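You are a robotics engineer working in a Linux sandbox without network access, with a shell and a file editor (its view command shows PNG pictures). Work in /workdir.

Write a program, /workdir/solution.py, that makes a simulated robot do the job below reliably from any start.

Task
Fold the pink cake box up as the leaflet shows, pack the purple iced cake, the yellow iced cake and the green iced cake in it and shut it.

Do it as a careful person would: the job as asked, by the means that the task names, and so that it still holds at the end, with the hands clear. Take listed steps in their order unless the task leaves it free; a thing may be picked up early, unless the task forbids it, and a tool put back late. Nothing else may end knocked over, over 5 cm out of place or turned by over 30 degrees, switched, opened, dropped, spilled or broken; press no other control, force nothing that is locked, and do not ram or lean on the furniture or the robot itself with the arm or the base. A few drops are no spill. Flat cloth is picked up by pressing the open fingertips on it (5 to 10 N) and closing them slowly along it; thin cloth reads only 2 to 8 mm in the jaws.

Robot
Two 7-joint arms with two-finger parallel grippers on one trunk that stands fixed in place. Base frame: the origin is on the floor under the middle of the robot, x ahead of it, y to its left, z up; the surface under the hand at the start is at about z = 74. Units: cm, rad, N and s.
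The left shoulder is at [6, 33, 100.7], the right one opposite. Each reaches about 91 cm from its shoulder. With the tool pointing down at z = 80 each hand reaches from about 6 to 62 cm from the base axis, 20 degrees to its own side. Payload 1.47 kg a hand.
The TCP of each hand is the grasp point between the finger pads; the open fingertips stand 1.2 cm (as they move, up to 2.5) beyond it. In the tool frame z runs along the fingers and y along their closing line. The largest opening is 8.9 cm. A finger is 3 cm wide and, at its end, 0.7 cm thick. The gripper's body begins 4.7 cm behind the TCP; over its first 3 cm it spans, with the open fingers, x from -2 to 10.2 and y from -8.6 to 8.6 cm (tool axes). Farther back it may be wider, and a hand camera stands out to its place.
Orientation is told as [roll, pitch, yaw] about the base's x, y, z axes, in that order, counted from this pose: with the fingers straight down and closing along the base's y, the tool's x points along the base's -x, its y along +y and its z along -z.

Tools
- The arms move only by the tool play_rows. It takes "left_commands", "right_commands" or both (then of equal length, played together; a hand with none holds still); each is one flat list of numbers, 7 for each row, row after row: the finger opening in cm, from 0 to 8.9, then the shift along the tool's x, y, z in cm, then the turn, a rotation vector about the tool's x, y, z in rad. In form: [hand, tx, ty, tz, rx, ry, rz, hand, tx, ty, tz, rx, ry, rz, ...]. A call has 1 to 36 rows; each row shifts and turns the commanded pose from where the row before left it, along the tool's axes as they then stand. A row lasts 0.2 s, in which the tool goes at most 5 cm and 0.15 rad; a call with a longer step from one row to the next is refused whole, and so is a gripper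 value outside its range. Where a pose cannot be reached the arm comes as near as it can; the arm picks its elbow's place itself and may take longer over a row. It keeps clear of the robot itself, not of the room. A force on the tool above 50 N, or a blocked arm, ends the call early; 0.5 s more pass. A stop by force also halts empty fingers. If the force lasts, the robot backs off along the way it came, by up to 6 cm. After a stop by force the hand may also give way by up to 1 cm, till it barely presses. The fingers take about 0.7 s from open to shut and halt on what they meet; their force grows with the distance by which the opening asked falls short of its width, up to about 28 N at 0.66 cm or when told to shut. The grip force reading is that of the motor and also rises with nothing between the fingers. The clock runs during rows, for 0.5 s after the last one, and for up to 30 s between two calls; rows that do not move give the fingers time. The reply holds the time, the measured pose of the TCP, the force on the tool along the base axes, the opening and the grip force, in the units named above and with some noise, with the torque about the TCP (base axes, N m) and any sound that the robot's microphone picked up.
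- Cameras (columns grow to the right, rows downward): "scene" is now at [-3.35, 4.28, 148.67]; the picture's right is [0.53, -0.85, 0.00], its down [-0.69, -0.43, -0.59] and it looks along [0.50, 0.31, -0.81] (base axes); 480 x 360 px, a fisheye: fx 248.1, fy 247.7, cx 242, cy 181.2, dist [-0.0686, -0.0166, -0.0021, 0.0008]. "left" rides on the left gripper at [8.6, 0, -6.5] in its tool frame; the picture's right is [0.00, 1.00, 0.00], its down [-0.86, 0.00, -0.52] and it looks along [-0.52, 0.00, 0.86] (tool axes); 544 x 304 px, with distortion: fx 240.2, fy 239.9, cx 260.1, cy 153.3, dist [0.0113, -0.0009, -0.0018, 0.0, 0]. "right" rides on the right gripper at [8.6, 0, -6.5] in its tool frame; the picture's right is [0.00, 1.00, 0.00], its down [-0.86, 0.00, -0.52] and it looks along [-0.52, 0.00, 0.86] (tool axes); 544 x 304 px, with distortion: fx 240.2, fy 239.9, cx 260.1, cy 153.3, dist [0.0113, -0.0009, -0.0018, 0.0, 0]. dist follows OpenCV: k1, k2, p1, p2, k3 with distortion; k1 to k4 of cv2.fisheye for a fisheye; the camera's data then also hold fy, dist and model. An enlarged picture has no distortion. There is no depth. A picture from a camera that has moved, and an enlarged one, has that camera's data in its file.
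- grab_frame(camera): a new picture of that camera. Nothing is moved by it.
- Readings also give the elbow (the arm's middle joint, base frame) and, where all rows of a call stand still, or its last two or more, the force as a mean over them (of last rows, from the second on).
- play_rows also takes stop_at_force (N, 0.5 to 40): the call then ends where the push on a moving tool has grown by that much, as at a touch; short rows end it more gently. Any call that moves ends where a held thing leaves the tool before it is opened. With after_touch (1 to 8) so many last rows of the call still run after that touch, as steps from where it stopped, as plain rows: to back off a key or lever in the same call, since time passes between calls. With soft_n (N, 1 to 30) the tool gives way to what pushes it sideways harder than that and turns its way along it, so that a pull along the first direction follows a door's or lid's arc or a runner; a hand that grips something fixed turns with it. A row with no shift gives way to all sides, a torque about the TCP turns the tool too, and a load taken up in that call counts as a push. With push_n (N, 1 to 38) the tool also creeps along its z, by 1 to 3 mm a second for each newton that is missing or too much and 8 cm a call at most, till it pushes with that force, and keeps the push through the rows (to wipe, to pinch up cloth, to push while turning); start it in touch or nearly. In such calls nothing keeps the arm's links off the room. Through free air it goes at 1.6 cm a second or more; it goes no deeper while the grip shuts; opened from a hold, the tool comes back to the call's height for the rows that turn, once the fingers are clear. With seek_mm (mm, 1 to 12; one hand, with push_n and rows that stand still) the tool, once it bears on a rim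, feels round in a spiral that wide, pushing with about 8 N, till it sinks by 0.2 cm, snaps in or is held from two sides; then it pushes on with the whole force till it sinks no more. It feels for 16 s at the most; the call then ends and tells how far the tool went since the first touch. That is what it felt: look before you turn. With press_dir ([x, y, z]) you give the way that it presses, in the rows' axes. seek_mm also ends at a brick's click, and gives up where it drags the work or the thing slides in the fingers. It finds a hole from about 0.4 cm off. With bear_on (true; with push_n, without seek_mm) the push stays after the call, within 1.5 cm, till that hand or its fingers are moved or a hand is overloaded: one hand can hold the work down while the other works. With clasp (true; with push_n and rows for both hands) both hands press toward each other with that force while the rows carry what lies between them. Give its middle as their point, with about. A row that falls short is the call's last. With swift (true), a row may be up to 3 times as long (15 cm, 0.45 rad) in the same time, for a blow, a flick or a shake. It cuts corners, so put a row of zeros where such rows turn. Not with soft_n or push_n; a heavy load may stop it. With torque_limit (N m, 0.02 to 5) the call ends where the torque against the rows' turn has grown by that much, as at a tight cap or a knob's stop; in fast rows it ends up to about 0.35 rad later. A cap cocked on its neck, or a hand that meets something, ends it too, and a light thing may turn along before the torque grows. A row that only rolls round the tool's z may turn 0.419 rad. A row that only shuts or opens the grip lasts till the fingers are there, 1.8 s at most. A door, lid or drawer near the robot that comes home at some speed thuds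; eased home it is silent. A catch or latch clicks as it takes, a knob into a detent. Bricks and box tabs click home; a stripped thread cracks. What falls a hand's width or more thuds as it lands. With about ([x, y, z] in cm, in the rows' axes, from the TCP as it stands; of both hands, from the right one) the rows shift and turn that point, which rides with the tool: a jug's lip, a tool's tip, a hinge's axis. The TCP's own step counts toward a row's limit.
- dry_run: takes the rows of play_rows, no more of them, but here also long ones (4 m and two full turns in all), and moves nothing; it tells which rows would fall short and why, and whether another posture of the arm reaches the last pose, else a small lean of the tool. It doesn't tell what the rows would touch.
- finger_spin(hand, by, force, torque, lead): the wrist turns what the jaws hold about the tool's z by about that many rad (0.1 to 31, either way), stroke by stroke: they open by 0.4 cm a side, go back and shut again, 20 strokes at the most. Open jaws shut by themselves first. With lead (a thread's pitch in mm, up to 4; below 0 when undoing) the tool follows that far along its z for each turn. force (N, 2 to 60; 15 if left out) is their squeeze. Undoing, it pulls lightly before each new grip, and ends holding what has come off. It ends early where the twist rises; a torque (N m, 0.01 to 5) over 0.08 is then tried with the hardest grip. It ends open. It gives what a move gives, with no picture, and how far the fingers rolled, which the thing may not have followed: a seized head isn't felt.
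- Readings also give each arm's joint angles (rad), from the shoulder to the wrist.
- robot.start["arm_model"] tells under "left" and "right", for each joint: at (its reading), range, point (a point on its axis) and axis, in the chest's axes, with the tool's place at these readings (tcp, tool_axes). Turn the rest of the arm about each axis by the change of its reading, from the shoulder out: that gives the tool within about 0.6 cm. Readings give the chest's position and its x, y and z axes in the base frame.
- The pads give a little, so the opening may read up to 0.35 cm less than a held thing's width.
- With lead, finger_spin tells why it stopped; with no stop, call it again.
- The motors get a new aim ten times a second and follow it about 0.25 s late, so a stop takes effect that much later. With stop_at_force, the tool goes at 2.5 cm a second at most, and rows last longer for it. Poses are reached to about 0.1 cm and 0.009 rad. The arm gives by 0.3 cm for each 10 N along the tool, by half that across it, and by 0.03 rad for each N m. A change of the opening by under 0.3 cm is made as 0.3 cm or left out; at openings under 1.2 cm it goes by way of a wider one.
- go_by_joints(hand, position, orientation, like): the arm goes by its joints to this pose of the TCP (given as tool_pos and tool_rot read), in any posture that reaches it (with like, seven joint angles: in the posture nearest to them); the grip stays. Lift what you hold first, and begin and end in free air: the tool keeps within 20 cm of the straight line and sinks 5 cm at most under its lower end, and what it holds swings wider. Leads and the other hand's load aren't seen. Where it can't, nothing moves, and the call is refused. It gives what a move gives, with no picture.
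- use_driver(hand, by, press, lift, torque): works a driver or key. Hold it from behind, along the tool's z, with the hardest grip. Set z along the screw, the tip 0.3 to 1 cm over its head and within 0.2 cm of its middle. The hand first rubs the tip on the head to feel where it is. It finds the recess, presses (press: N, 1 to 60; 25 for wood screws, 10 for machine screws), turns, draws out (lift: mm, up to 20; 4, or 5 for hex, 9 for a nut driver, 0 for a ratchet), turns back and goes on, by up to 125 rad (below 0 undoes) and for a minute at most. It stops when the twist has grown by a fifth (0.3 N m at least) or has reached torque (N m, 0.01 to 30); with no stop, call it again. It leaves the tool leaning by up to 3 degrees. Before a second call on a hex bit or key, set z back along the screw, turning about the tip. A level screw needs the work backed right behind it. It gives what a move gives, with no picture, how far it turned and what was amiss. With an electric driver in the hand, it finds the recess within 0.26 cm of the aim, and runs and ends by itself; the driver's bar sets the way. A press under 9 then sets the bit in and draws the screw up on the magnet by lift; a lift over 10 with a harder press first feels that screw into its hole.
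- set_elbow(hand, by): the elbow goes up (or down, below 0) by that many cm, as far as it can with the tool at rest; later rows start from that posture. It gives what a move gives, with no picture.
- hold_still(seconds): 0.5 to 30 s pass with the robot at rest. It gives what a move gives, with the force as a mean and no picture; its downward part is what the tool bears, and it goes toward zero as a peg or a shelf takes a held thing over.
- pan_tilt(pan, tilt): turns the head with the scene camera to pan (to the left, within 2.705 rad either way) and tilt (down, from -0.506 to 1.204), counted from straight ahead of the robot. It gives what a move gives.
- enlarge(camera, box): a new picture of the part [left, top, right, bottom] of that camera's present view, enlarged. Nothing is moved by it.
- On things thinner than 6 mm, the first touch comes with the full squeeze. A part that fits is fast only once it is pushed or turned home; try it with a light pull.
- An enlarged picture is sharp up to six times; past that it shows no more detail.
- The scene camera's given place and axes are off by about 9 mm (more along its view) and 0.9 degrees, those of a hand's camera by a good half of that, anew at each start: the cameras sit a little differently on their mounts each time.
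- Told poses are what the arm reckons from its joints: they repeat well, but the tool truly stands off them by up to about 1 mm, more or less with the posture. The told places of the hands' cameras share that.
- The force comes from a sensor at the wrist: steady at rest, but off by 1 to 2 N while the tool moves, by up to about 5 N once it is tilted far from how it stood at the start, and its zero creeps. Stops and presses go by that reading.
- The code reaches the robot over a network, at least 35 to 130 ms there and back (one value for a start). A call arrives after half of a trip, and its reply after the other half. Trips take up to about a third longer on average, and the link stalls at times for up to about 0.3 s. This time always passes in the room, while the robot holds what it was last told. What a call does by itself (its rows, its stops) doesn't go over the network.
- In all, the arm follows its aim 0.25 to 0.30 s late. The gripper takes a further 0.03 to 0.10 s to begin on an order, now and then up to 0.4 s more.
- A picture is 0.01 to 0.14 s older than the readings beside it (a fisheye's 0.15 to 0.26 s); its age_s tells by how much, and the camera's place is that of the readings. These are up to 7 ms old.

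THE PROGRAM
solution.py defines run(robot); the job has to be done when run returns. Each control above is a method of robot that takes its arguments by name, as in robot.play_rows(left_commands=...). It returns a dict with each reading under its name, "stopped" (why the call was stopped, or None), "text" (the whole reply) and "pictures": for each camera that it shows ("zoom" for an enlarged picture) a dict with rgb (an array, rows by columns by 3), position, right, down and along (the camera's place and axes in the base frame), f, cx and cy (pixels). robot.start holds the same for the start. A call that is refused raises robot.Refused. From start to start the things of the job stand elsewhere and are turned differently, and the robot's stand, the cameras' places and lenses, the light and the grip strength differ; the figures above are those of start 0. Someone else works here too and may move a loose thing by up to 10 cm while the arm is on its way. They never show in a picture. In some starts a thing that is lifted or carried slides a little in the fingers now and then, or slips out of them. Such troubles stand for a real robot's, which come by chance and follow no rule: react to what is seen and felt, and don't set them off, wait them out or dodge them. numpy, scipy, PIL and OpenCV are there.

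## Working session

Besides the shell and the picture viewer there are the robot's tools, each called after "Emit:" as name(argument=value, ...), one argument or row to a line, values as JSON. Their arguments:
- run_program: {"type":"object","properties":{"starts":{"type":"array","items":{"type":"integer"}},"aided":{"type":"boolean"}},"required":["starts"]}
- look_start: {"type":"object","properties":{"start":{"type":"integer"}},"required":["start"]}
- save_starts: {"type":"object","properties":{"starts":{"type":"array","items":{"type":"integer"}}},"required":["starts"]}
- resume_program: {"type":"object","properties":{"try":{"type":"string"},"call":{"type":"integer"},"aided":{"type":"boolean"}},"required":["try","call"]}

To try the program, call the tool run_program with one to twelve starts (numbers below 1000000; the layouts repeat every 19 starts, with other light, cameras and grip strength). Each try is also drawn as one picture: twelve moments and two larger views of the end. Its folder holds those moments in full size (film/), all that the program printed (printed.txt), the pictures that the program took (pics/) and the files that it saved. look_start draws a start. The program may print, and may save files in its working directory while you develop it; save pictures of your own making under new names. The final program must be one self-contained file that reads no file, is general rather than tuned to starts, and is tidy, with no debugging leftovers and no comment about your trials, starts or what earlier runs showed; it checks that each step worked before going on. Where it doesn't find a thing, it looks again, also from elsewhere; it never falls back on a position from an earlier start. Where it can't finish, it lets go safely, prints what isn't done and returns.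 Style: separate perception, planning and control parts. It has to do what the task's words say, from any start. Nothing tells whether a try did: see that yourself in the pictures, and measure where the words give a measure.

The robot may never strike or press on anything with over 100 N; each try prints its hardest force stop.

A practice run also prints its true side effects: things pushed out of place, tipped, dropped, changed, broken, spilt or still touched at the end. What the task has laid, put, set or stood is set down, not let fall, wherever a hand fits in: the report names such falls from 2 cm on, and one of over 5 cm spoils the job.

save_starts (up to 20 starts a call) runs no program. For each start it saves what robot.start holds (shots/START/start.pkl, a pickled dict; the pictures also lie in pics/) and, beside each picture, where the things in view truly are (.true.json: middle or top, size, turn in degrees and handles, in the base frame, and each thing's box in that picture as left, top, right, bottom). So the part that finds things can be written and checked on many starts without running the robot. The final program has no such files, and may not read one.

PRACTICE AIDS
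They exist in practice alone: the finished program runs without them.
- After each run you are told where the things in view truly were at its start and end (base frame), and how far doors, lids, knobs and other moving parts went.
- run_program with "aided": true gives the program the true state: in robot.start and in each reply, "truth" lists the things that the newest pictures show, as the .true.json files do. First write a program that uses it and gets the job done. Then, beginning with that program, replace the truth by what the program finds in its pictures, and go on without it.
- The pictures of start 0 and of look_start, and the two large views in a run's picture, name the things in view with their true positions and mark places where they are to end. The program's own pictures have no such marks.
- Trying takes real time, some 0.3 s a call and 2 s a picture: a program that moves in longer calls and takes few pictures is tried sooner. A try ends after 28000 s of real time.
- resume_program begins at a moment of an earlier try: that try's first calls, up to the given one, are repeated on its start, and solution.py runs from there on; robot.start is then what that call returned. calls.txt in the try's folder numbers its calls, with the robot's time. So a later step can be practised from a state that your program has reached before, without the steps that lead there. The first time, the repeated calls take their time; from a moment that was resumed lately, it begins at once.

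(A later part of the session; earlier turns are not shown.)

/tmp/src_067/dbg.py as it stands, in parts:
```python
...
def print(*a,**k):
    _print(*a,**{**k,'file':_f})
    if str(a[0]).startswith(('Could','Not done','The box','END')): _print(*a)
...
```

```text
truly, parts that move: pink cake box right front ear turns from 90 (shut) to 0 (open) degrees: -0 at the start, -70.4 to 148.5 on the way, 89.6 at the end; pink cake box right side turns from 90 (shut) to 0 (open) degrees: 0 at the start, -0.1 to 158.1 on the way, 91.1 at the end; pink cake box left side turns from 90 (shut) to 0 (open) degrees: 0 at the start, 0 to 158.4 on the way, 90.2 at the end; pink cake box inner wall turns from 90 (shut) to 0 (open) degrees: 0 at the start, 0 to 109 on the way, 97.9 at the end; pink cake box wall top turns from 90 (shut) to 0 (open) degrees: -0 at the start, -0.1 to 98.6 on the way, 81 at the end; pink cake box front wall turns from 90 (shut) to 0 (open) degrees: -0 at the start, -0 to 90.7 on the way, 89.4 at the end; pink cake box left back ear turns from 90 (shut) to 0 (open) degrees: 0 at the start, -71.5 to 143.9 on the way, 89.4 at the end; pink cake box left front ear turns from 90 (shut) to 0 (open) degrees: -0 at the start, -71.5 to 148.4 on the way, 89.6 at the end
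The box is folded, packed and shut.

start 1027: the program ran to its end; ended at 1154 s after 689 calls; force stops 0; side effects: none; picture: runs/081_start1027/film.png
truly, at the start (base frame, cm): pink cake box middle [60.1, 19.2, 74.1], turned 96.0 degrees; purple iced cake middle [52.6, 49.0, 75.2], turned -54.0 degrees; pink cake box inside top [60.0, 19.2, 74.3], turned 96.0 degrees; yellow iced cake middle [58.7, 38.5, 75.2], turned -39.0 degrees; green iced cake middle [46.0, -1.4, 75.2], turned -129.0 degrees; pink cake box left lid wing middle [43.8, 7.7, 74.1], turned to 0.0 degrees (shut 90.0, open 0.0); pink cake box left back ear middle [52.5, 7.6, 74.1], turned to 0.0 degrees (shut 90.0, open 0.0); pink cake box left side middle [61.2, 8.4, 74.1], turned to 0.0 degrees (shut 90.0, open 0.0); pink cake box lid middle [43.1, 17.5, 74.1], turned to -0.0 degrees (shut 90.0, open 0.0); pink cake box back wall middle [51.3, 18.3, 74.1], turned to -0.0 degrees (shut 90.0, open 0.0); pink cake box lid flap middle [35.3, 16.7, 74.1], turned to 0.0 degrees (shut 90.0, open 0.0); napkin middle [63.1, -24.4, 75.9], its own corners [[61.6, -27.1, 74.0], [52.6, -22.7, 74.1], [61.8, -15.9, 74.6], [75.9, -31.4, 74.1]], 24% lying open; pink cake box left front ear middle [70.2, 9.3, 74.1], turned to -0.0 degrees (shut 90.0, open 0.0); pink cake box right lid wing middle [41.9, 27.2, 74.1], turned to 0.0 degrees (shut 90.0, open 0.0); pink cake box right back ear middle [50.4, 29.1, 74.1], turned to 0.0 degrees (shut 90.0, open 0.0); pink cake box front wall middle [68.9, 20.1, 74.1], turned to -0.0 degrees (shut 90.0, open 0.0)
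truly, at the end (base frame, cm): pink cake box middle [50.8, 12.0, 74.1], turned 2.0 degrees; purple iced cake middle [45.9, 12.3, 75.5], turned -88.0 degrees; pink cake box inside top [50.8, 12.1, 74.3], turned 2.0 degrees; yellow iced cake middle [50.8, 12.6, 75.5], turned -86.0 degrees; green iced cake middle [55.6, 12.8, 75.5], turned -89.0 degrees; napkin middle [63.1, -24.4, 75.9], its own corners [[61.6, -27.1, 74.0], [52.6, -22.7, 74.1], [61.8, -15.9, 74.6], [75.9, -31.4, 74.1]], 24% lying open; pink cake box wall top middle [51.1, 5.6, 78.5], turned to 81.2 degrees (shut 90.0, open 0.0); pink cake box left front ear middle [45.2, 5.4, 76.3], turned to 89.6 degrees (shut 90.0, open 0.0); pink cake box front wall middle [51.1, 5.3, 76.3], turned to 89.4 degrees (shut 90.0, open 0.0); pink cake box inner wall middle [51.1, 6.0, 76.4], turned to 97.7 degrees (shut 90.0, open 0.0); pink cake box lid flap middle [51.1, 6.4, 76.7], turned to 86.4 degrees (shut 90.0, open 0.0); pink cake box back wall middle [50.5, 18.7, 76.3], turned to 87.0 degrees (shut 90.0, open 0.0); pink cake box right front ear middle [57.0, 5.9, 76.3], turned to 89.6 degrees (shut 90.0, open 0.0); pink cake box left back ear middle [44.4, 18.0, 76.3], turned to 89.3 degrees (shut 90.0, open 0.0); pink cake box right back ear middle [56.8, 18.5, 76.3], turned to 89.4 degrees (shut 90.0, open 0.0); pink cake box lid middle [50.8, 12.7, 78.4], turned to 93.0 degrees (shut 90.0, open 0.0)
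truly, parts that move: pink cake box left lid wing turns from 90 (shut) to 0 (open) degrees: 0 at the start, 0 to 153.2 on the way, 90.9 at the end; pink cake box left back ear turns from 90 (shut) to 0 (open) degrees: 0 at the start, -72.3 to 143.5 on the way, 89.3 at the end; pink cake box left side turns from 90 (shut) to 0 (open) degrees: 0 at the start, -0.1 to 158.7 on the way, 90.2 at the end; pink cake box lid turns from 90 (shut) to 0 (open) degrees: -0 at the start, -0.2 to 93 on the way, 93 at the end; pink cake box back wall turns from 90 (shut) to 0 (open) degrees: -0 at the start, -0.2 to 90.6 on the way, 87 at the end; pink cake box lid flap turns from 90 (shut) to 0 (open) degrees: 0 at the start, 0 to 122.7 on the way, 86.4 at the end; pink cake box left front ear turns from 90 (shut) to 0 (open) degrees: -0 at the start, -72.4 to 148.2 on the way, 89.6 at the end; pink cake box right lid wing turns from 90 (shut) to 0 (open) degrees: 0 at the start, 0 to 158.9 on the way, 94.4 at the end
The box is folded, packed and shut.
```

```bash
cd /workdir
cat dev/mont.py; for s in 1022 1024 1025 1026; do ls runs/081_start$s/pics | grep png | tail -8 | tr '\n' ' '; echo; done; ls runs/081_start1016/pics | grep png | tr '\n' ' ' | cut -c1-3000 | tr ' ' '\n' | awk -F_ '$1>500' | tr '\n' ' '; awk '$1>=540 && $1<=625 {printf "%s %s %s;", $1,$2,substr($4,1,4)}' runs/081_start1016/calls.txt
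```

```text
import sys
from PIL import Image, ImageDraw
def mont(files,cols,w=None,out='/tmp/a.png',rot=0):
    ims=[Image.open(f).convert('RGB') for f in files]
    if rot: ims=[i.rotate(rot,expand=True) for i in ims]
    if w: ims=[i.resize((w,int(w*i.size[1]/i.size[0])),Image.LANCZOS) for i in ims]
    cw=max(i.size[0] for i in ims); rows=[ims[k:k+cols] for k in range(0,len(ims),cols)]
    hs=[max(i.size[1] for i in r) for r in rows]
    W=Image.new('RGB',(cw*cols,sum(hs))); d=ImageDraw.Draw(W); y=0;k=0
    for r,h in zip(rows,hs):
        for j,i in enumerate(r):
            W.paste(i,(j*cw,y)); f=files[k].split('/'); d.text((j*cw+3,y+3),(f[-3][-12:]+' ' if len(f)>2 else '')+f[-1],fill=(255,255,0)); k+=1
        y+=h
    W.save(out)
if __name__=='__main__':
    mont(sys.argv[3:],int(sys.argv[1]),int(sys.argv[2]) or None)
713_right.png 718_right.png 723_right.png 724_zoom.png 728_right.png 729_zoom.png 754_right.png 755_zoom.png 
638_right.png 643_right.png 648_right.png 649_zoom.png 653_right.png 654_zoom.png 679_right.png 680_zoom.png 
691_right.png 696_right.png 701_right.png 702_zoom.png 706_right.png 707_zoom.png 732_right.png 733_zoom.png 
636_right.png 641_right.png 646_right.png 647_zoom.png 651_right.png 652_zoom.png 677_right.png 678_zoom.png 
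509_left.png 510_zoom.png 527_left.png 528_zoom.png 535_left.png 537_right.png 538_zoom.png 548_left.png 549_zoom.png 565_left.png 566_zoom.png 576_left.png 578_right.png 579_zoom.png 592_right.png 593_zoom.png 597_right.png 598_zoom.png 599_scene.png 603_left.png 606_left.png 609_left.png 621_right.png 622_zoom.png 623_scene.png 627_left.png 630_left.png 633_left.png 639_left.png 644_left.png 649_left.png 653_left.png 656_left.png 659_left.png 665_left.png 673_left.png 678_left.png 683_right.png 684_zoom.png 685_scene.png 689_left.png 692_left.png 695_left.png 701_left.png 708_left.png 713_left.png 718_right.png 719_zoom.png 720_scene.png 724_right.png 727_right.png 730_right.png 737_right.png 744_right.png 749_right.png 754_right.png 755_zoom.png 759_right.png 760_zoom.png 785_right.png 786_zoom.png 540 934.4 hold;541 934.5 grab;542 934.6 enla;543 936.1 go_b;544 938.2 go_b;545 939.3 hold;546 939.4 grab;547 939.5 enla;548 939.7 grab;549 941.4 play;550 944.9 go_b;551 946.0 hold;552 946.1 grab;553 947.7 play;554 948.8 hold;555 948.9 grab;556 950.7 play;557 951.8 hold;558 951.9 grab;559 953.5 play;560 954.5 play;561 955.5 hold;562 956.6 hold;563 957.4 play;564 958.6 play;565 960.6 play;566 961.8 play;567 965.6 go_b;568 967.2 play;569 968.3 hold;570 968.4 grab;571 968.5 enla;572 968.7 grab;573 970.1 play;574 972.2 go_b;575 973.3 hold;576 973.4 grab;577 974.9 play;578 976.0 hold;579 976.0 grab;580 977.9 play;581 978.9 hold;582 979.0 grab;583 980.7 play;584 981.9 play;585 983.0 hold;586 984.0 hold;587 985.1 hold;588 985.2 grab;589 986.5 play;590 987.6 hold;591 988.7 hold;592 989.8 hold;593 989.8 grab;594 990.9 play;595 992.1 play;596 993.9 play;597 995.0 hold;598 995.0 grab;599 996.1 play;600 998.4 go_b;601 999.5 hold;602 999.6 grab;603 1001.0 play;604 1002.1 hold;605 1002.2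 grab;606 1004.0 play;607 1005.1 hold;608 1005.2 grab;609 1006.8 play;610 1008.0 play;611 1009.1 hold;612 1010.2 hold;613 1011.3 hold;614 1011.4 grab;615 1013.2 play;616 1014.7 go_b;617 1019.7 play;618 1020.8 hold;619 1021.9 hold;620 1023.0 hold;621 1023.1 grab;622 1024.5 play;623 1025.7 play;624 1027.5 play;625 1028.6 hold;
```

```bash
cd /workdir && md5sum solution.py dev/keep/final2.py && python3 dev/mont.py 2 544 runs/081_start1022/pics/723_right.png runs/081_start1024/pics/648_right.png runs/081_start1025/pics/701_right.png runs/081_start1026/pics/646_right.png && ls -la /tmp/a.png
```

```text
f7b1abe9c358393d67e29ff3a691374f  solution.py
f7b1abe9c358393d67e29ff3a691374f  dev/keep/final2.py
-rw-r--r-- 1 agent agent 817235 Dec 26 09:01 /tmp/a.png
```

View /tmp/a.png

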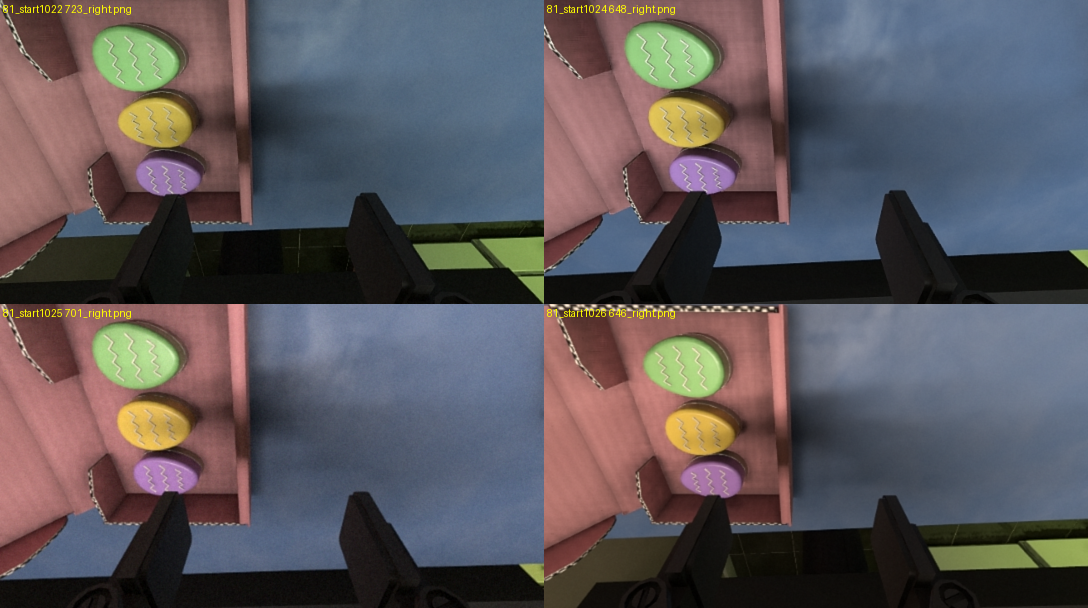

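```bash
cd /workdir && cat runs/081_start1016/printed.txt | head -40; sed -n 545,630p runs/081_start1016/calls.txt | cut -c1-230; ls runs/081_start1016/pics | awk -F_ '$1>=540 && $1<=630' | grep png | tr '\n' ' '
```

```text
Could not pack the purple cake: stopped in row 2 (left hand): the arm was blocked; the commanded pose is now the measured one
The box is folded, packed and shut.
545 939.3 s hold_still
546 939.4 s grab_frame
547 939.5 s enlarge
548 939.7 s grab_frame
549 941.4 s play_rows
550 944.9 s go_by_joints
551 946.0 s hold_still
552 946.1 s grab_frame
553 947.7 s play_rows
554 948.8 s hold_still
555 948.9 s grab_frame
556 950.7 s play_rows
557 951.8 s hold_still
558 951.9 s grab_frame
559 953.5 s play_rows
560 954.5 s play_rows
561 955.5 s hold_still
562 956.6 s hold_still
563 957.4 s play_rows
564 958.6 s play_rows
565 960.6 s play_rows
566 961.8 s play_rows
567 965.6 s go_by_joints
568 967.2 s play_rows
569 968.3 s hold_still
570 968.4 s grab_frame
571 968.5 s enlarge
572 968.7 s grab_frame
573 970.1 s play_rows
574 972.2 s go_by_joints
575 973.3 s hold_still
576 973.4 s grab_frame
577 974.9 s play_rows
578 976.0 s hold_still
579 976.0 s grab_frame
580 977.9 s play_rows
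581 978.9 s hold_still
582 979.0 s grab_frame
583 980.7 s play_rows
584 981.9 s play_rows
585 983.0 s hold_still
586 984.0 s hold_still
587 985.1 s hold_still
588 985.2 s grab_frame
589 986.5 s play_rows
590 987.6 s hold_still
591 988.7 s hold_still
592 989.8 s hold_still
593 989.8 s grab_frame
594 990.9 s play_rows
595 992.1 s play_rows
596 993.9 s play_rows
597 995.0 s hold_still
598 995.0 s grab_frame
599 996.1 s play_rows
600 998.4 s go_by_joints
601 999.5 s hold_still
602 999.6 s grab_frame
603 1001.0 s play_rows
604 1002.1 s hold_still
605 1002.2 s grab_frame
606 1004.0 s play_rows
607 1005.1 s hold_still
608 1005.2 s grab_frame
609 1006.8 s play_rows
610 1008.0 s play_rows
611 1009.1 s hold_still
612 1010.2 s hold_still
613 1011.3 s hold_still
614 1011.4 s grab_frame
615 1013.2 s play_rows
616 1014.7 s go_by_joints
617 1019.7 s play_rows
618 1020.8 s hold_still
619 1021.9 s hold_still
620 1023.0 s hold_still
621 1023.1 s grab_frame
622 1024.5 s play_rows
623 1025.7 s play_rows
624 1027.5 s play_rows
625 1028.6 s hold_still
626 1028.7 s grab_frame
627 1032.7 s play_rows
628 1034.3 s go_by_joints
629 1035.2 s play_rows
630 1036.2 s hold_still
548_left.png 549_zoom.png 565_left.png 566_zoom.png 576_left.png 578_right.png 579_zoom.png 592_right.png 593_zoom.png 597_right.png 598_zoom.png 599_scene.png 603_left.png 606_left.png 609_left.png 621_right.png 622_zoom.png 623_scene.png 627_left.png 630_left.png 
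```

```bash
cd /workdir && grep -n "^class \|^def \|    def " src/p5.py src/p4.py
```

```text
src/p5.py:7:class Job:
src/p5.py:10:    def __init__(self, robot):
src/p5.py:17:    def steps(self):
src/p5.py:18:        def folds(*names):
src/p5.py:32:    def run(self):
src/p5.py:38:    def persist(self, title, action, *arguments):
src/p5.py:50:    def other(self, hand):
src/p5.py:53:    def rest(self, hand):
src/p5.py:58:    def pin(self, hold):
src/p5.py:70:    def unpin(self):
src/p5.py:77:    def stand_clear(self):
src/p5.py:87:    def close_up(self):
src/p5.py:90:    def locate(self, *hands):
src/p5.py:92:        def fits(reaches):
src/p5.py:109:    def measure(self, name, pictures, lowest, highest):
src/p5.py:114:    def views(self, hand, *spots):
src/p5.py:123:    def calibrate(self, pictures):
src/p5.py:130:    def see_cake(self, colour, pictures, near, reach):
src/p5.py:144:    def in_tray(self, cake):
src/p5.py:147:    def search_cake(self, colour, pictures=()):
src/p5.py:163:    def find_blank(self):
src/p5.py:176:    def survey(self):
src/p5.py:201:    def map_table(self, pictures):
src/p5.py:207:    def place_blank(self):
src/p5.py:233:    def slide(self, frames):
src/p5.py:253:    def hand_for(self, colour):
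src/p5.py:257:    def surroundings(self, colour, hand):
src/p5.py:261:    def take(self, colour, hand):
src/p5.py:284:    def reach_round(self, colour, hand, grasp):
src/p5.py:293:    def check_held(self, colour, hand):
src/p5.py:297:    def set_down(self, colour, hand, foot):
src/p5.py:308:    def park(self, colour, hand, frames):
src/p5.py:315:    def pack(self, colour):
src/p5.py:337:    def check_packing(self):
src/p5.py:347:    def fold(self, name):
src/p5.py:360:    def check_fold(self, hand, name):
src/p5.py:370:    def prise(self, hand, lever, start, push, stages, back):
src/p5.py:377:        def felt(a):
src/p5.py:385:        def on_arc(r, a):
src/p5.py:399:    def reach_for(self, hand, lever, name):
src/p5.py:408:    def bend_over(self, hand, name, fold):
src/p5.py:430:    def sweep_ear(self, hand, name, fold):
src/p5.py:431:        def at(angle, gap=0, up=0):
src/p5.py:442:    def raise_front_wall(self):
src/p5.py:459:    def square_sides(self, hand):
src/p5.py:469:    def squeeze_wall(self, hand):
src/p5.py:479:    def roll_inner_wall(self):
src/p5.py:509:    def raise_back_wall(self):
src/p5.py:537:    def swing_lid(self):
src/p5.py:556:    def tuck_flap(self, deeper):
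src/p5.py:576:    def shut_lid(self):
src/p5.py:594:def run(robot):
src/p4.py:7:class Rig:
src/p4.py:10:    def __init__(self, robot, box):
src/p4.py:18:    def frame(self):
src/p4.py:21:    def local(self, tip, rot=None, gap=None):
src/p4.py:25:    def call(self, control, **arguments):
src/p4.py:35:    def wait(self, seconds):
src/p4.py:38:    def look(self, name):
src/p4.py:44:    def zoom(self, points):
src/p4.py:52:    def move(self, ways, step=4.0, swing=0.13, **options):
src/p4.py:75:class Hand:
src/p4.py:76:    def __init__(self, rig, side):
src/p4.py:81:    def read(self, name):
src/p4.py:84:    def tool(self):
src/p4.py:88:    def force(self):
src/p4.py:91:    def pose(self, measured=False):
src/p4.py:95:    def tool_at(self, pose):
src/p4.py:100:    def rows(self, path):
src/p4.py:109:    def update_aim(self, lost):
src/p4.py:116:    def move(self, *ways, **options):
src/p4.py:119:    def shift(self, *offset, **options):
src/p4.py:122:    def jump(self, pose, may_flip=True):
src/p4.py:134:    def swing(self, pose, may_flip):
src/p4.py:151:    def come_down(self, *ways, force=6):
src/p4.py:155:    def touch(self, pose, depth, force=3):
src/p4.py:163:    def press(self, force, shift=(0, 0, 0)):
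src/p4.py:169:    def hold_down(self, hold):
src/p4.py:185:    def let_up(self):
src/p4.py:192:    def squeezes(self):
src/p4.py:200:    def has_dropped(self):
src/p4.py:203:    def foot(self):
src/p4.py:207:    def carry(self, *feet, step=2.5):
src/p4.py:210:    def withdraw(self):
src/p4.py:220:    def look(self):
```

```bash
cd /workdir && sed -n 250,346p src/p5.py; sed -n 75,230p src/p4.py
```

```text
    # ---------------------------------------------------------------------------------------- cakes

    def hand_for(self, colour):
        middle = self.box.frame.to_world(MIDDLE)
        return self.left if self.cakes[colour].centre[1] > middle[1] else self.right

    def surroundings(self, colour, hand):
        others = [cake for other, cake in self.cakes.items() if other != colour]
        return Surroundings(self.table, hand.arm.shoulder, self.box, others)

    def take(self, colour, hand):
        """Look at the cake from just above it, grip it gently and lift it."""
        for _ in range(6):
            expected = self.cakes[colour]
            grasp = self.surroundings(colour, hand).grasp(expected)
            hand.jump(self.rig.local(*grasp.at(expected.centre + 8.5 * UP)))
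            if not self.see_cake(colour, [hand.look()], expected.centre, 15):
                self.rest(hand)
                self.search_cake(colour)
                continue
            foot, twist = self.cakes[colour].centre, wrap(self.cakes[colour].yaw - expected.yaw, -90, 180)
            if norm(foot - expected.centre) > 1.5 or abs(twist) > 20:
                continue
            grasp = grasp._replace(yaw=grasp.yaw + twist)
            if not self.reach_round(colour, hand, grasp):
                hand.shift(0, 0, 8.5)
                continue
            hand.move(Pose(gap=grasp.shut), STAY, STAY, STAY)
            hand.grasp = grasp
            hand.shift(0, 0, OVER_WALL if self.in_tray(self.cakes[colour]) else CARRY, step=1.5)
            return self.check_held(colour, hand)
        raise Trouble(f'the {colour} cake does not keep still')

    def reach_round(self, colour, hand, grasp):
        """Lower the open fingers round the cake for as long as it is seen in its place."""
        foot = self.cakes[colour].centre
        hand.move(self.rig.local(*grasp.at(foot + 2.5 * UP)), step=2)
        if not shows_cake(hand.look(), colour, foot):
            return False
        hand.come_down(self.rig.local(*grasp.at(foot)), force=2.5)
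        return shows_cake(hand.look(), colour, foot)

    def check_held(self, colour, hand):
        if hand.has_dropped() or not shows_cake(hand.look(), colour, self.box.frame.to_world(hand.foot())):
            raise Trouble(f'the {colour} cake is not in the hand')

    def set_down(self, colour, hand, foot):
        """Lower the cake to that place in the box's frame, let go, and see that it stands there."""
        self.check_held(colour, hand)
        hand.carry(foot + UP, step=1.2)
        grasp, hand.grasp = hand.grasp, None
        hand.move(Pose(foot + (grasp.height - 0.1) * UP), STAY, step=0.6)
        hand.move(Pose(gap=grasp.shut + 1.6), STAY, STAY, Pose(foot + 9 * UP))
        self.cakes[colour] = self.cakes[colour]._replace(centre=self.box.frame.to_world(foot * (1, 1, 0)))
        if not shows_cake(hand.look(), colour, self.box.frame.to_world(foot)):
            raise Trouble(f'the {colour} cake is not where it was put')

    def park(self, colour, hand, frames):
        """Set the held cake down out of the way."""
        spot = self.surroundings(colour, hand).parking_spot(self.cakes[colour], hand.grasp, frames)
        foot = self.box.frame.to_local(spot)
        hand.carry(foot + hand.foot()[2] * UP)
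        self.set_down(colour, hand, foot)

    def pack(self, colour):
        for hand in (self.left, self.right):
            self.rest(hand)
        self.locate(self.right)
        self.search_cake(colour)
        hand, slot, cake = self.hand_for(colour), SLOTS[CAKES.index(colour)], self.cakes[colour]
        askew = abs(wrap(cake.yaw - self.box.frame.yaw - 90, -90, 180))
        if np.all(np.abs(self.box.frame.to_local(cake.centre) - slot) < (0.4, 1.5, 1)) and askew < 12:
            return
        self.take(colour, hand)
        if not hand.grasp.fits_tray:
            self.park(colour, hand, [self.box.frame])
            self.take(colour, hand)
        if not hand.grasp.fits_tray:
            raise Trouble('there is no room to take it by its ends')
        route = route_to_slot(hand.foot(), slot, hand.side)
        hand.carry(*route[:2])
        hand.jump(hand.pose()._replace(rot=stance(-180)))
        hand.carry(*route[2:])
        self.set_down(colour, hand, slot)
        hand.move(*[Pose(point * (1, 1, 0) + 12 * UP) for point in route[:0:-1]])

    def check_packing(self):
        self.rest(self.left)
        self.right.jump(Pose(vec(0, -8, 12), stance(-180)))
        picture, _ = self.locate(self.right)
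        for colour, slot in zip(CAKES, SLOTS):
            if not shows_cake(picture, colour, self.box.frame.to_world(slot)):
                self.pack(colour)

    # -------------------------------------------------------------------------------------- folding

class Hand:
    def __init__(self, rig, side):
        self.rig, self.side, self.arm = rig, side, Arm(rig.readings, side)
        self.aim, self.gap = self.tool(), min(8.9, self.read('grip_width'))
        self.grasp, self.strain = None, np.zeros(3)

    def read(self, name):
        return self.rig.readings[f'{self.side}_{name}']

    def tool(self):
        rot = Rotation.from_euler('xyz', self.read('tool_rot')).as_matrix()
        return vec(*self.read('tool_pos')), rot @ POINTING_DOWN

    def force(self):
        return self.read('contact_force') @ self.rig.frame.rot

    def pose(self, measured=False):
        (tcp, rot), gap = (self.tool(), self.read('grip_width')) if measured else (self.aim, self.gap)
        return Pose(self.rig.frame.to_local(tcp + tip_length(gap) * rot[:, 2]), self.rig.frame.rot.T @ rot, gap)

    def tool_at(self, pose):
        frame = self.rig.frame
        tip, rot, gap = within_reach(Pose(frame.to_world(pose.tip), frame.rot @ pose.rot, pose.gap), self.arm.shoulder)
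        return tip - tip_length(gap) * rot[:, 2], rot

    def rows(self, path):
        """The commands that take the aim along a path."""
        commands = []
        for pose in path:
            (tcp, rot), self.aim = self.aim, self.tool_at(pose)
            self.gap = float(np.clip(pose.gap, 0, 8.9))
            commands += [self.gap, *((self.aim[0] - tcp) @ rot), *Rotation.from_matrix(rot.T @ self.aim[1]).as_rotvec()]
        return [float(number) for number in commands]

    def update_aim(self, lost):
        """After a stop, a press or a row that fell short, the robot goes on from where the tool is."""
        tcp, rot = self.tool()
        astray = norm(tcp - self.aim[0]) > 0.5 or Rotation.from_matrix(rot.T @ self.aim[1]).magnitude() > 0.04
        if lost or (astray and norm(self.force()) < 2.5):
            self.aim = tcp, rot

    def move(self, *ways, **options):
        return self.rig.move({self: ways}, **options)

    def shift(self, *offset, **options):
        self.move(Pose(self.pose().tip + offset), **options)

    def jump(self, pose, may_flip=True):
        """Go to a pose through free air, and over the lid if that stands in the way."""
        if pose.gap is not None and abs(pose.gap - self.gap) > 0.2:
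            self.move(Pose(gap=pose.gap))
        start = self.pose().tip
        height = passing_height(self.rig.box, start, pose.tip)
        if height > start[2]:
            self.shift(0, 0, height - start[2])
        self.swing(pose._replace(tip=vec(*pose.tip[:2], max(height, pose.tip[2]))), may_flip)
        if height > pose.tip[2]:
            self.move(pose)

    def swing(self, pose, may_flip):
        """Go to a pose by the joints, in a well-chosen posture. A flipped wrist cannot be stood upright."""
        tcp, rot = self.tool_at(pose._replace(gap=self.gap))
        if norm(tcp - self.aim[0]) < 1 and np.allclose(rot, self.aim[1], atol=0.05):
            self.move(pose)
            return
        joints = self.arm.posture(tcp, rot, self.read('joint angles'), self.rig.wall, may_flip)
        if joints is None:
            raise Trouble(f'the {self.side} hand does not reach')
        orientation = Rotation.from_matrix(rot @ POINTING_DOWN).as_euler('xyz')
        stopped = self.rig.call('go_by_joints', hand=self.side, position=tcp.tolist(),
                                orientation=orientation.tolist(), like=joints.tolist())['stopped']
        self.aim = tcp, rot
        self.update_aim(bool(stopped))
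        if stopped:
            raise Trouble(stopped)

    def come_down(self, *ways, force=6):
        if self.move(*ways, step=0.5, stop_at_force=force):
            raise Trouble(f'the {self.side} hand came down on something')

    def touch(self, pose, depth, force=3):
        """From a pose, go down until the fingers touch. Returns the force read before the touch."""
        self.come_down(pose, STAY, STAY)
        idle = self.force()
        if not self.move(Pose(pose.tip - depth * UP), step=0.2, stop_at_force=force):
            raise Trouble(f'the {self.side} hand touched nothing')
        return idle

    def press(self, force, shift=(0, 0, 0)):
        """Press straight down, and keep on pressing until this hand moves again."""
        pose = self.pose()
        self.move(Pose(pose.tip + shift), STAY, STAY, STAY, step=0.3, push_n=force, bear_on=True,
                  press_dir=(-UP @ pose.rot).tolist())

    def hold_down(self, hold):
        """Pin the box, and trim the sideways force so that it stays put when the other hand pushes."""
        force = holding_force(self.rig.frame.to_world(hold.spot), self.arm.shoulder)
        self.jump(Pose(hold.spot + 12 * UP, hold.rot, 0))
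        idle = self.touch(Pose(hold.spot + 1.5 * UP), 1.5)
        self.press(12)
        felt = self.force() - idle
        excess = felt[:2] * force / max(felt[2], 8) - hold.pull
        for _ in range(3):
            shift = vec(*excess, 0) / 16
            self.strain += shift
            self.press(force, shift)
            excess = (self.force() - idle)[:2] - hold.pull
            if norm(excess) < 2:
                break

    def let_up(self):
        """Come off what the hand presses on without dragging it."""
        relaxed, self.strain = self.pose().tip - self.strain, np.zeros(3)
        self.move(Pose(relaxed + 1.4 * UP), Pose(relaxed + 4 * UP), step=0.7)
        self.update_aim(True)
        self.shift(*(5 * UP - 5 * self.pose().rot[:, 2]))

    def squeezes(self):
        """Whether the fingers feel something between them. So light a grip takes several readings."""
        forces = [self.read('gripper_force')]
        for _ in range(2):
            self.rig.wait(0.5)
            forces.append(self.read('gripper_force'))
        return np.mean(forces) > 0.35

    def has_dropped(self):
        return bool(self.grasp) and not self.squeezes()

    def foot(self):
        """Where the foot of the carried cake is."""
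        return self.pose().tip - self.grasp.height * UP

    def carry(self, *feet, step=2.5):
        self.move(*[Pose(foot + self.grasp.height * UP) for foot in feet], step=step)

    def withdraw(self):
        """Set down what the hand carries, let go, and back out along the fingers."""
        grasp, self.grasp = self.grasp, None
        if grasp and self.squeezes():
            self.move(Pose(self.pose().tip * (1, 1, 0) + grasp.height * UP), step=0.3, stop_at_force=3)
        if grasp or (self.read('gripper_force') > 5 and self.read('grip_width') > 0.2):
            self.move(Pose(gap=min(8.9, self.read('grip_width') + 2)), STAY, STAY)
        if self.pose().tip[2] < 12:
            self.let_up()

    def look(self):
        self.rig.wait(0.5)
        return self.rig.look(self.side)
```

```bash
cd /workdir && python3 dev/mont.py 2 544 runs/081_start1016/pics/603_left.png runs/081_start1016/pics/606_left.png runs/081_start1016/pics/609_left.png runs/081_start1016/pics/623_scene.png runs/081_start1016/pics/627_left.png runs/081_start1016/pics/630_left.png; ls runs/081_start1016; ls runs/081_start1016/pics | wc -l; tail -3 runs/081_start1016/calls.txt; head -5 runs/081_start1016/calls.txt
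```

```text
calls.txt
film
film.png
pics
printed.txt
solution.py
362
732 1179.2 s grab_frame
733 1179.4 s enlarge
734 1182.0 s go_by_joints
1 1.2 s pan_tilt
2 2.3 s hold_still
3 2.6 s grab_frame
4 9.4 s go_by_joints
5 11.2 s play_rows
```

View /tmp/a.png

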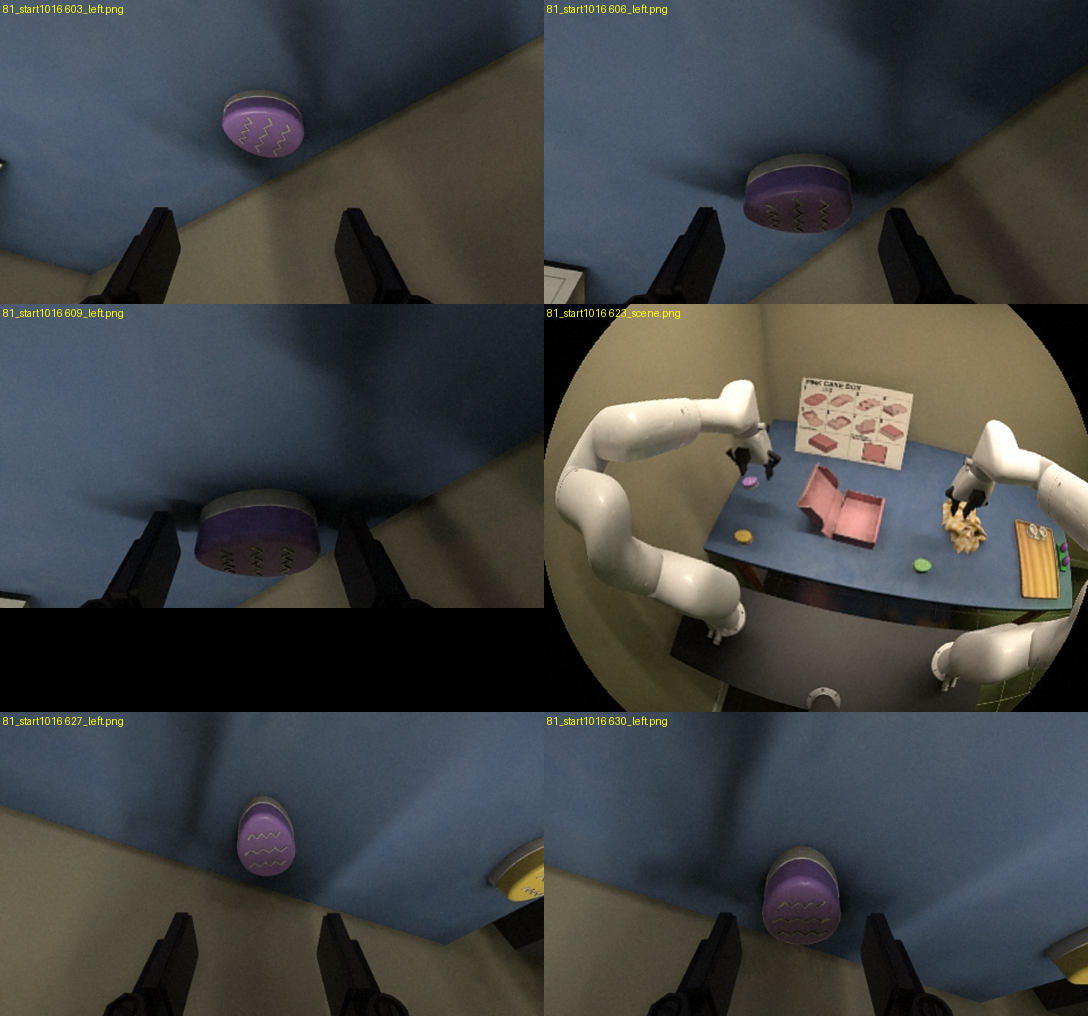

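```bash
cd /workdir && grep -n "wall" src/p1.py src/p2.py src/p3.py src/p4.py src/p5.py | grep -iv "front_wall\|back_wall\|inner_wall\|OVER_WALL" | head -50; cat > solution.py <<'EOF'
import numpy as np
def show(tag, r):
    print(tag, r.get('stopped'))
    for k in ('left_tool_pos','left_tool_rot','left_contact_force','left_moment','left_grip_width','left_gripper_force','left_joint angles','left_elbow'):
        print('   ', k, r[k])
def run(robot):
    show('start', robot.start)
    g = robot.start['left_grip_width']
    robot.grab_frame(camera='scene')
    print(robot.start['text'][:600])
    r = robot.hold_still(seconds=0.5)
    show('still', r)
    robot.pan_tilt(pan=1.4, tilt=0.6)
    robot.hold_still(seconds=0.5)
    robot.grab_frame(camera='scene')
    robot.grab_frame(camera='left')
EOF
```

```text
src/p1.py:24:WALL = 4.3              # height of the walls
src/p1.py:108:    strip('front wall', 'floor', -HALF_DEPTH, -10.95, 8.8)
src/p1.py:109:    strip('wall top', 'front wall', -10.95, -11.6, 8.5)
src/p1.py:110:    strip('inner wall', 'wall top', -11.6, -15.8, 8.3, 8.15)
src/p1.py:111:    strip('back wall', 'floor', HALF_DEPTH, 10.95, 8.7)
src/p1.py:112:    strip('lid', 'back wall', 10.95, 23.25, 8.25)
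src/p1.py:127:        'front wall': 89, 'wall top': 81, 'inner wall': 98}
src/p1.py:128:SHUT = {'back wall': 88, 'lid': 92, 'flap': 87}
src/p2.py:282:    """Whether the inner wall hangs over inward rather than standing up from the front wall."""
src/p2.py:283:    shapes = [{'front wall': wall, 'wall top': top, 'inner wall': inner} for wall in (40, 46, 52, 58, 90)
src/p2.py:285:    return min(shapes, key=shape_misfit(box, pictures))['inner wall'] > 20
src/p2.py:358:        self.wall = self.left + 1
src/p3.py:91:    def posture(self, tcp, rot, present, wall, may_flip):
src/p3.py:104:                            + max(0, self.forward(joints)[2][2:, 1].max() + 12 - wall))
src/p3.py:153:def slide_spots(frames, wall):
src/p3.py:161:        return (left - right).min() / norm(pair[0] - pair[1]) - max(0, left.max() + 14 - wall)
src/p3.py:214:    """What a hand at a cake has to keep clear of, in the world: wall, leaflet, the other cakes and raised panels."""
src/p3.py:231:        return min(self.table.wall - body[:, 1].max(), self.table.wall - 10.5 - forearm[1],
src/p3.py:259:    """Way points of a cake's foot (box frame): low over the table, round the raised lid, then over the wall.
src/p3.py:288:# short of square, so that it bears on the inner wall and keeps the lid shut.
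src/p3.py:340:# The front wall is rolled in the plane x = 0; points are (y, z) from its foot.
src/p3.py:349:    """Where the inner fingertip bears on the inner wall, rolled that far from a front wall at that angle."""
src/p3.py:350:    chain = WALL * ray(180 - wall) + 0.65 * ray(180 - wall - min(0.8 * roll, 88)) + distance * ray(180 - wall - roll)
src/p3.py:351:    return chain + (0, HALF) + (HALF + 0.65 * max(0, sin(wall + roll + lean))) * ray(270 - wall - roll)
src/p3.py:359:    """The inner fingertip stands the front wall up and tips the inner wall over the ears."""
src/p3.py:360:    stages = [(wall, wall / 8, 58) for wall in (45, 60, 75, 90)] + [(91, 35, 58), (91, 60, 52), (91, 85, 40),
src/p3.py:366:def regaining_wall():
src/p3.py:367:    """The outer pad stands up a wall that was rolled and has sprung back."""
src/p3.py:372:def straddle(wall, roll, height, distance):
src/p3.py:382:def on_lid(wall, lid, distance, off=HALF):
src/p3.py:383:    return vec(HALF_DEPTH, HALF) + WALL * ray(wall) + distance * ray(wall + lid) + off * ray(wall + lid - 90)
src/p3.py:392:def pushing_lid(wall, lid, distance=10.4):
src/p3.py:394:    lean = np.interp(wall + lid, (15, 60), (28, 45))
src/p3.py:395:    if wall + lid + lean < 90:
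src/p3.py:396:        tip = on_lid(wall, lid, LID + HALF) - 0.9 * ray(180 - lean) - (LID + HALF - distance) * ray(90 - lean)
src/p3.py:398:        tip = on_lid(wall, lid, distance) + 0.65 * ray(-lean) * np.sign(sin(wall + lid + lean))
src/p3.py:403:    """The stroke that stands the back wall up and then takes the lid to 60 degrees. A lid that has been bent
src/p3.py:404:    before gives way sooner than the wall does, so it is pushed near its hinge and drawn forward."""
src/p3.py:408:        stages = [(38, 5), *[(wall, wall / 8) for wall in range(45, 91, 5)],
src/p3.py:414:    """The shut fingers bend the flap in, with the back wall upright and the lid at that angle."""
src/p4.py:12:        self.clicks, self.wall = 0, np.inf
src/p4.py:140:        joints = self.arm.posture(tcp, rot, self.read('joint angles'), self.rig.wall, may_flip)
src/p5.py:55:        y = min(y + 25, self.rig.wall - 12) if hand is self.left else y - 33
src/p5.py:153:            target = vec(middle[0], min(middle[1] + shift, self.rig.wall - 14), middle[2])
src/p5.py:205:        self.rig.wall = self.table.wall
src/p5.py:235:        spots = slide_spots(frames, self.rig.wall)
src/p5.py:443:        """Stand the front wall up with the inner wall on top of it; it springs back half way."""
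src/p5.py:444:        hand, lever = self.pin(FLOOR_BACK), Lever('front wall', -180, 9.15)
src/p5.py:445:        start = self.reach_for(hand, lever, 'front wall')
src/p5.py:454:        self.box.set_angle('front wall', 43)
```

Emit:
resume_program(
  try="081_start1016",
  call=560,
)

```text
start 1016: the program ran to its end; ended at 965 s after 6 calls; force stops 0; side effects: none; picture: runs/082_start1016/film.png
truly, at the start (base frame, cm): pink cake box middle [46.5, 19.9, 74.1], turned -72.0 degrees; purple iced cake middle [53.7, 43.2, 75.2], turned -58.0 degrees; pink cake box inside top [46.7, 20.0, 74.3], turned -72.0 degrees; yellow iced cake middle [29.3, 34.1, 75.2], turned 91.0 degrees; green iced cake middle [35.3, -13.0, 75.2], turned -87.0 degrees; pink cake box right front ear middle [41.1, 6.9, 74.1], turned to -0.0 degrees (shut 90.0, open 0.0); pink cake box left front ear middle [34.6, 27.5, 74.1], turned to -0.0 degrees (shut 90.0, open 0.0); pink cake box right side middle [49.8, 9.6, 74.1], turned to 0.0 degrees (shut 90.0, open 0.0); pink cake box left side middle [43.2, 30.2, 74.1], turned to 0.0 degrees (shut 90.0, open 0.0); pink cake box right back ear middle [58.1, 12.3, 74.1], turned to 0.0 degrees (shut 90.0, open 0.0); pink cake box front wall middle [38.1, 17.2, 74.1], turned to -0.0 degrees (shut 90.0, open 0.0); pink cake box wall top middle [35.7, 16.5, 74.1], turned to -0.0 degrees (shut 90.0, open 0.0); pink cake box left back ear middle [51.6, 32.8, 74.1], turned to 0.0 degrees (shut 90.0, open 0.0); pink cake box inner wall middle [33.4, 15.7, 74.1], turned to 0.0 degrees (shut 90.0, open 0.0); pink cake box back wall middle [54.9, 22.6, 74.1], turned to -0.0 degrees (shut 90.0, open 0.0); pink cake box right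 lid wing middle [66.0, 15.8, 74.1], turned to 0.0 degrees (shut 90.0, open 0.0)
truly, at the end (base frame, cm): pink cake box middle [47.0, 2.7, 74.1], turned -3.0 degrees; purple iced cake middle [53.7, 43.2, 75.2], turned -58.0 degrees; pink cake box inside top [47.0, 2.9, 74.3], turned -3.0 degrees; yellow iced cake middle [31.8, 36.6, 75.2], turned 91.0 degrees; green iced cake middle [34.9, -19.4, 75.2], turned -87.0 degrees; napkin middle [53.0, -34.4, 75.9], its own corners [[51.6, -37.1, 74.0], [42.5, -32.7, 74.1], [51.8, -25.9, 74.6], [65.9, -41.5, 74.1]], 24% lying open; pink cake box lid flap middle [47.9, 18.8, 88.6], turned to 66.2 degrees (shut 90.0, open 0.0); pink cake box wall top middle [46.6, -3.6, 78.5], turned to 81.8 degrees (shut 90.0, open 0.0); pink cake box front wall middle [46.6, -4.0, 76.3], turned to 89.4 degrees (shut 90.0, open 0.0); pink cake box lid middle [47.7, 16.0, 82.2], turned to 6.3 degrees (shut 90.0, open 0.0); pink cake box inner wall middle [46.6, -3.3, 76.4], turned to 97.2 degrees (shut 90.0, open 0.0); pink cake box right lid wing middle [55.7, 14.4, 83.4], turned to 94.0 degrees (shut 90.0, open 0.0); pink cake box left lid wing middle [39.6, 15.3, 83.4], turned to 94.3 degrees (shut 90.0, open 0.0); pink cake box back wall middle [47.4, 10.8, 75.7], turned to 46.8 degrees (shut 90.0, open 0.0); pink cake box left side middle [38.3, 3.2, 76.3], turned to 89.8 degrees (shut 90.0, open 0.0); pink cake box right side middle [55.6, 2.2, 76.3], turned to 90.8 degrees (shut 90.0, open 0.0)
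truly, parts that move: pink cake box right front ear turns from 90 (shut) to 0 (open) degrees: -0 at the start, -70.6 to 147.4 on the way, 89.6 at the end; pink cake box left front ear turns from 90 (shut) to 0 (open) degrees: -0 at the start, -70 to 149.4 on the way, 89.5 at the end; pink cake box right side turns from 90 (shut) to 0 (open) degrees: 0 at the start, -0.3 to 158.2 on the way, 90.8 at the end; pink cake box left side turns from 90 (shut) to 0 (open) degrees: 0 at the start, 0 to 158 on the way, 89.8 at the end; pink cake box right back ear turns from 90 (shut) to 0 (open) degrees: 0 at the start, -70.5 to 144.6 on the way, 87.2 at the end; pink cake box front wall turns from 90 (shut) to 0 (open) degrees: -0 at the start, -0 to 90.7 on the way, 89.4 at the end; pink cake box wall top turns from 90 (shut) to 0 (open) degrees: -0 at the start, -0.1 to 98.8 on the way, 81.8 at the end; pink cake box left back ear turns from 90 (shut) to 0 (open) degrees: 0 at the start, -70 to 142.1 on the way, 86.2 at the end
start None
    left_tool_pos [53.32, 43.2, 82.27]
    left_tool_rot [0.002, -0.208, 0.536]
    left_contact_force [0.2, -0.1, 0.5]
    left_moment [0.03, 0.06, 0.0]
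    left_grip_width 5.37
    left_gripper_force 0.0
    left_joint angles [-0.298, 0.175, 0.094, 2.356, -0.208, 0.422, -2.63]
    left_elbow [15.91, 35.49, 128.6]
time: 960.4
left_tool_pos: [53.32, 43.2, 82.27]
left_tool_rot: [0.002, -0.208, 0.536]
left_contact_force: [0.2, -0.1, 0.5]
left_moment: [0.03, 0.06, 0.0]
left_grip_width: 5.37
left_gripper_force: 0.0
left_joint angles: [-0.298, 0.175, 0.094, 2.356, -0.208, 0.422, -2.63]
left_elbow: [15.91, 35.49, 128.6]
right_tool_pos: [44.25, -24.74, 94.52]
right_tool_rot: [-0.002, -0.002, 3.138]
right_contact_force: [-0.2, -0.6, 0.1]
right_moment: [0.11, -0.01, 0.0]
right_grip_width: 2.96
right_gripper_force: 0.2
right_joint angles: [0.206, -0.234, 0.005, 2.353, 0.003, 1.026, 0.213]
right_elbow: [4.31, -33.3
still None
    left_tool_pos [53.34, 43.21, 82.24]
    left_tool_rot [0.002, -0.208, 0.536]
    left_contact_force [0.4, -0.1, 0.5]
    left_moment [0.03, 0.07, 0.0]
    left_grip_width 5.37
    left_gripper_force 0.0
    left_joint angles [-0.298, 0.176, 0.094, 2.354, -0.209, 0.422, -2.63]
    left_elbow [16.0, 35.5, 128.58]
```

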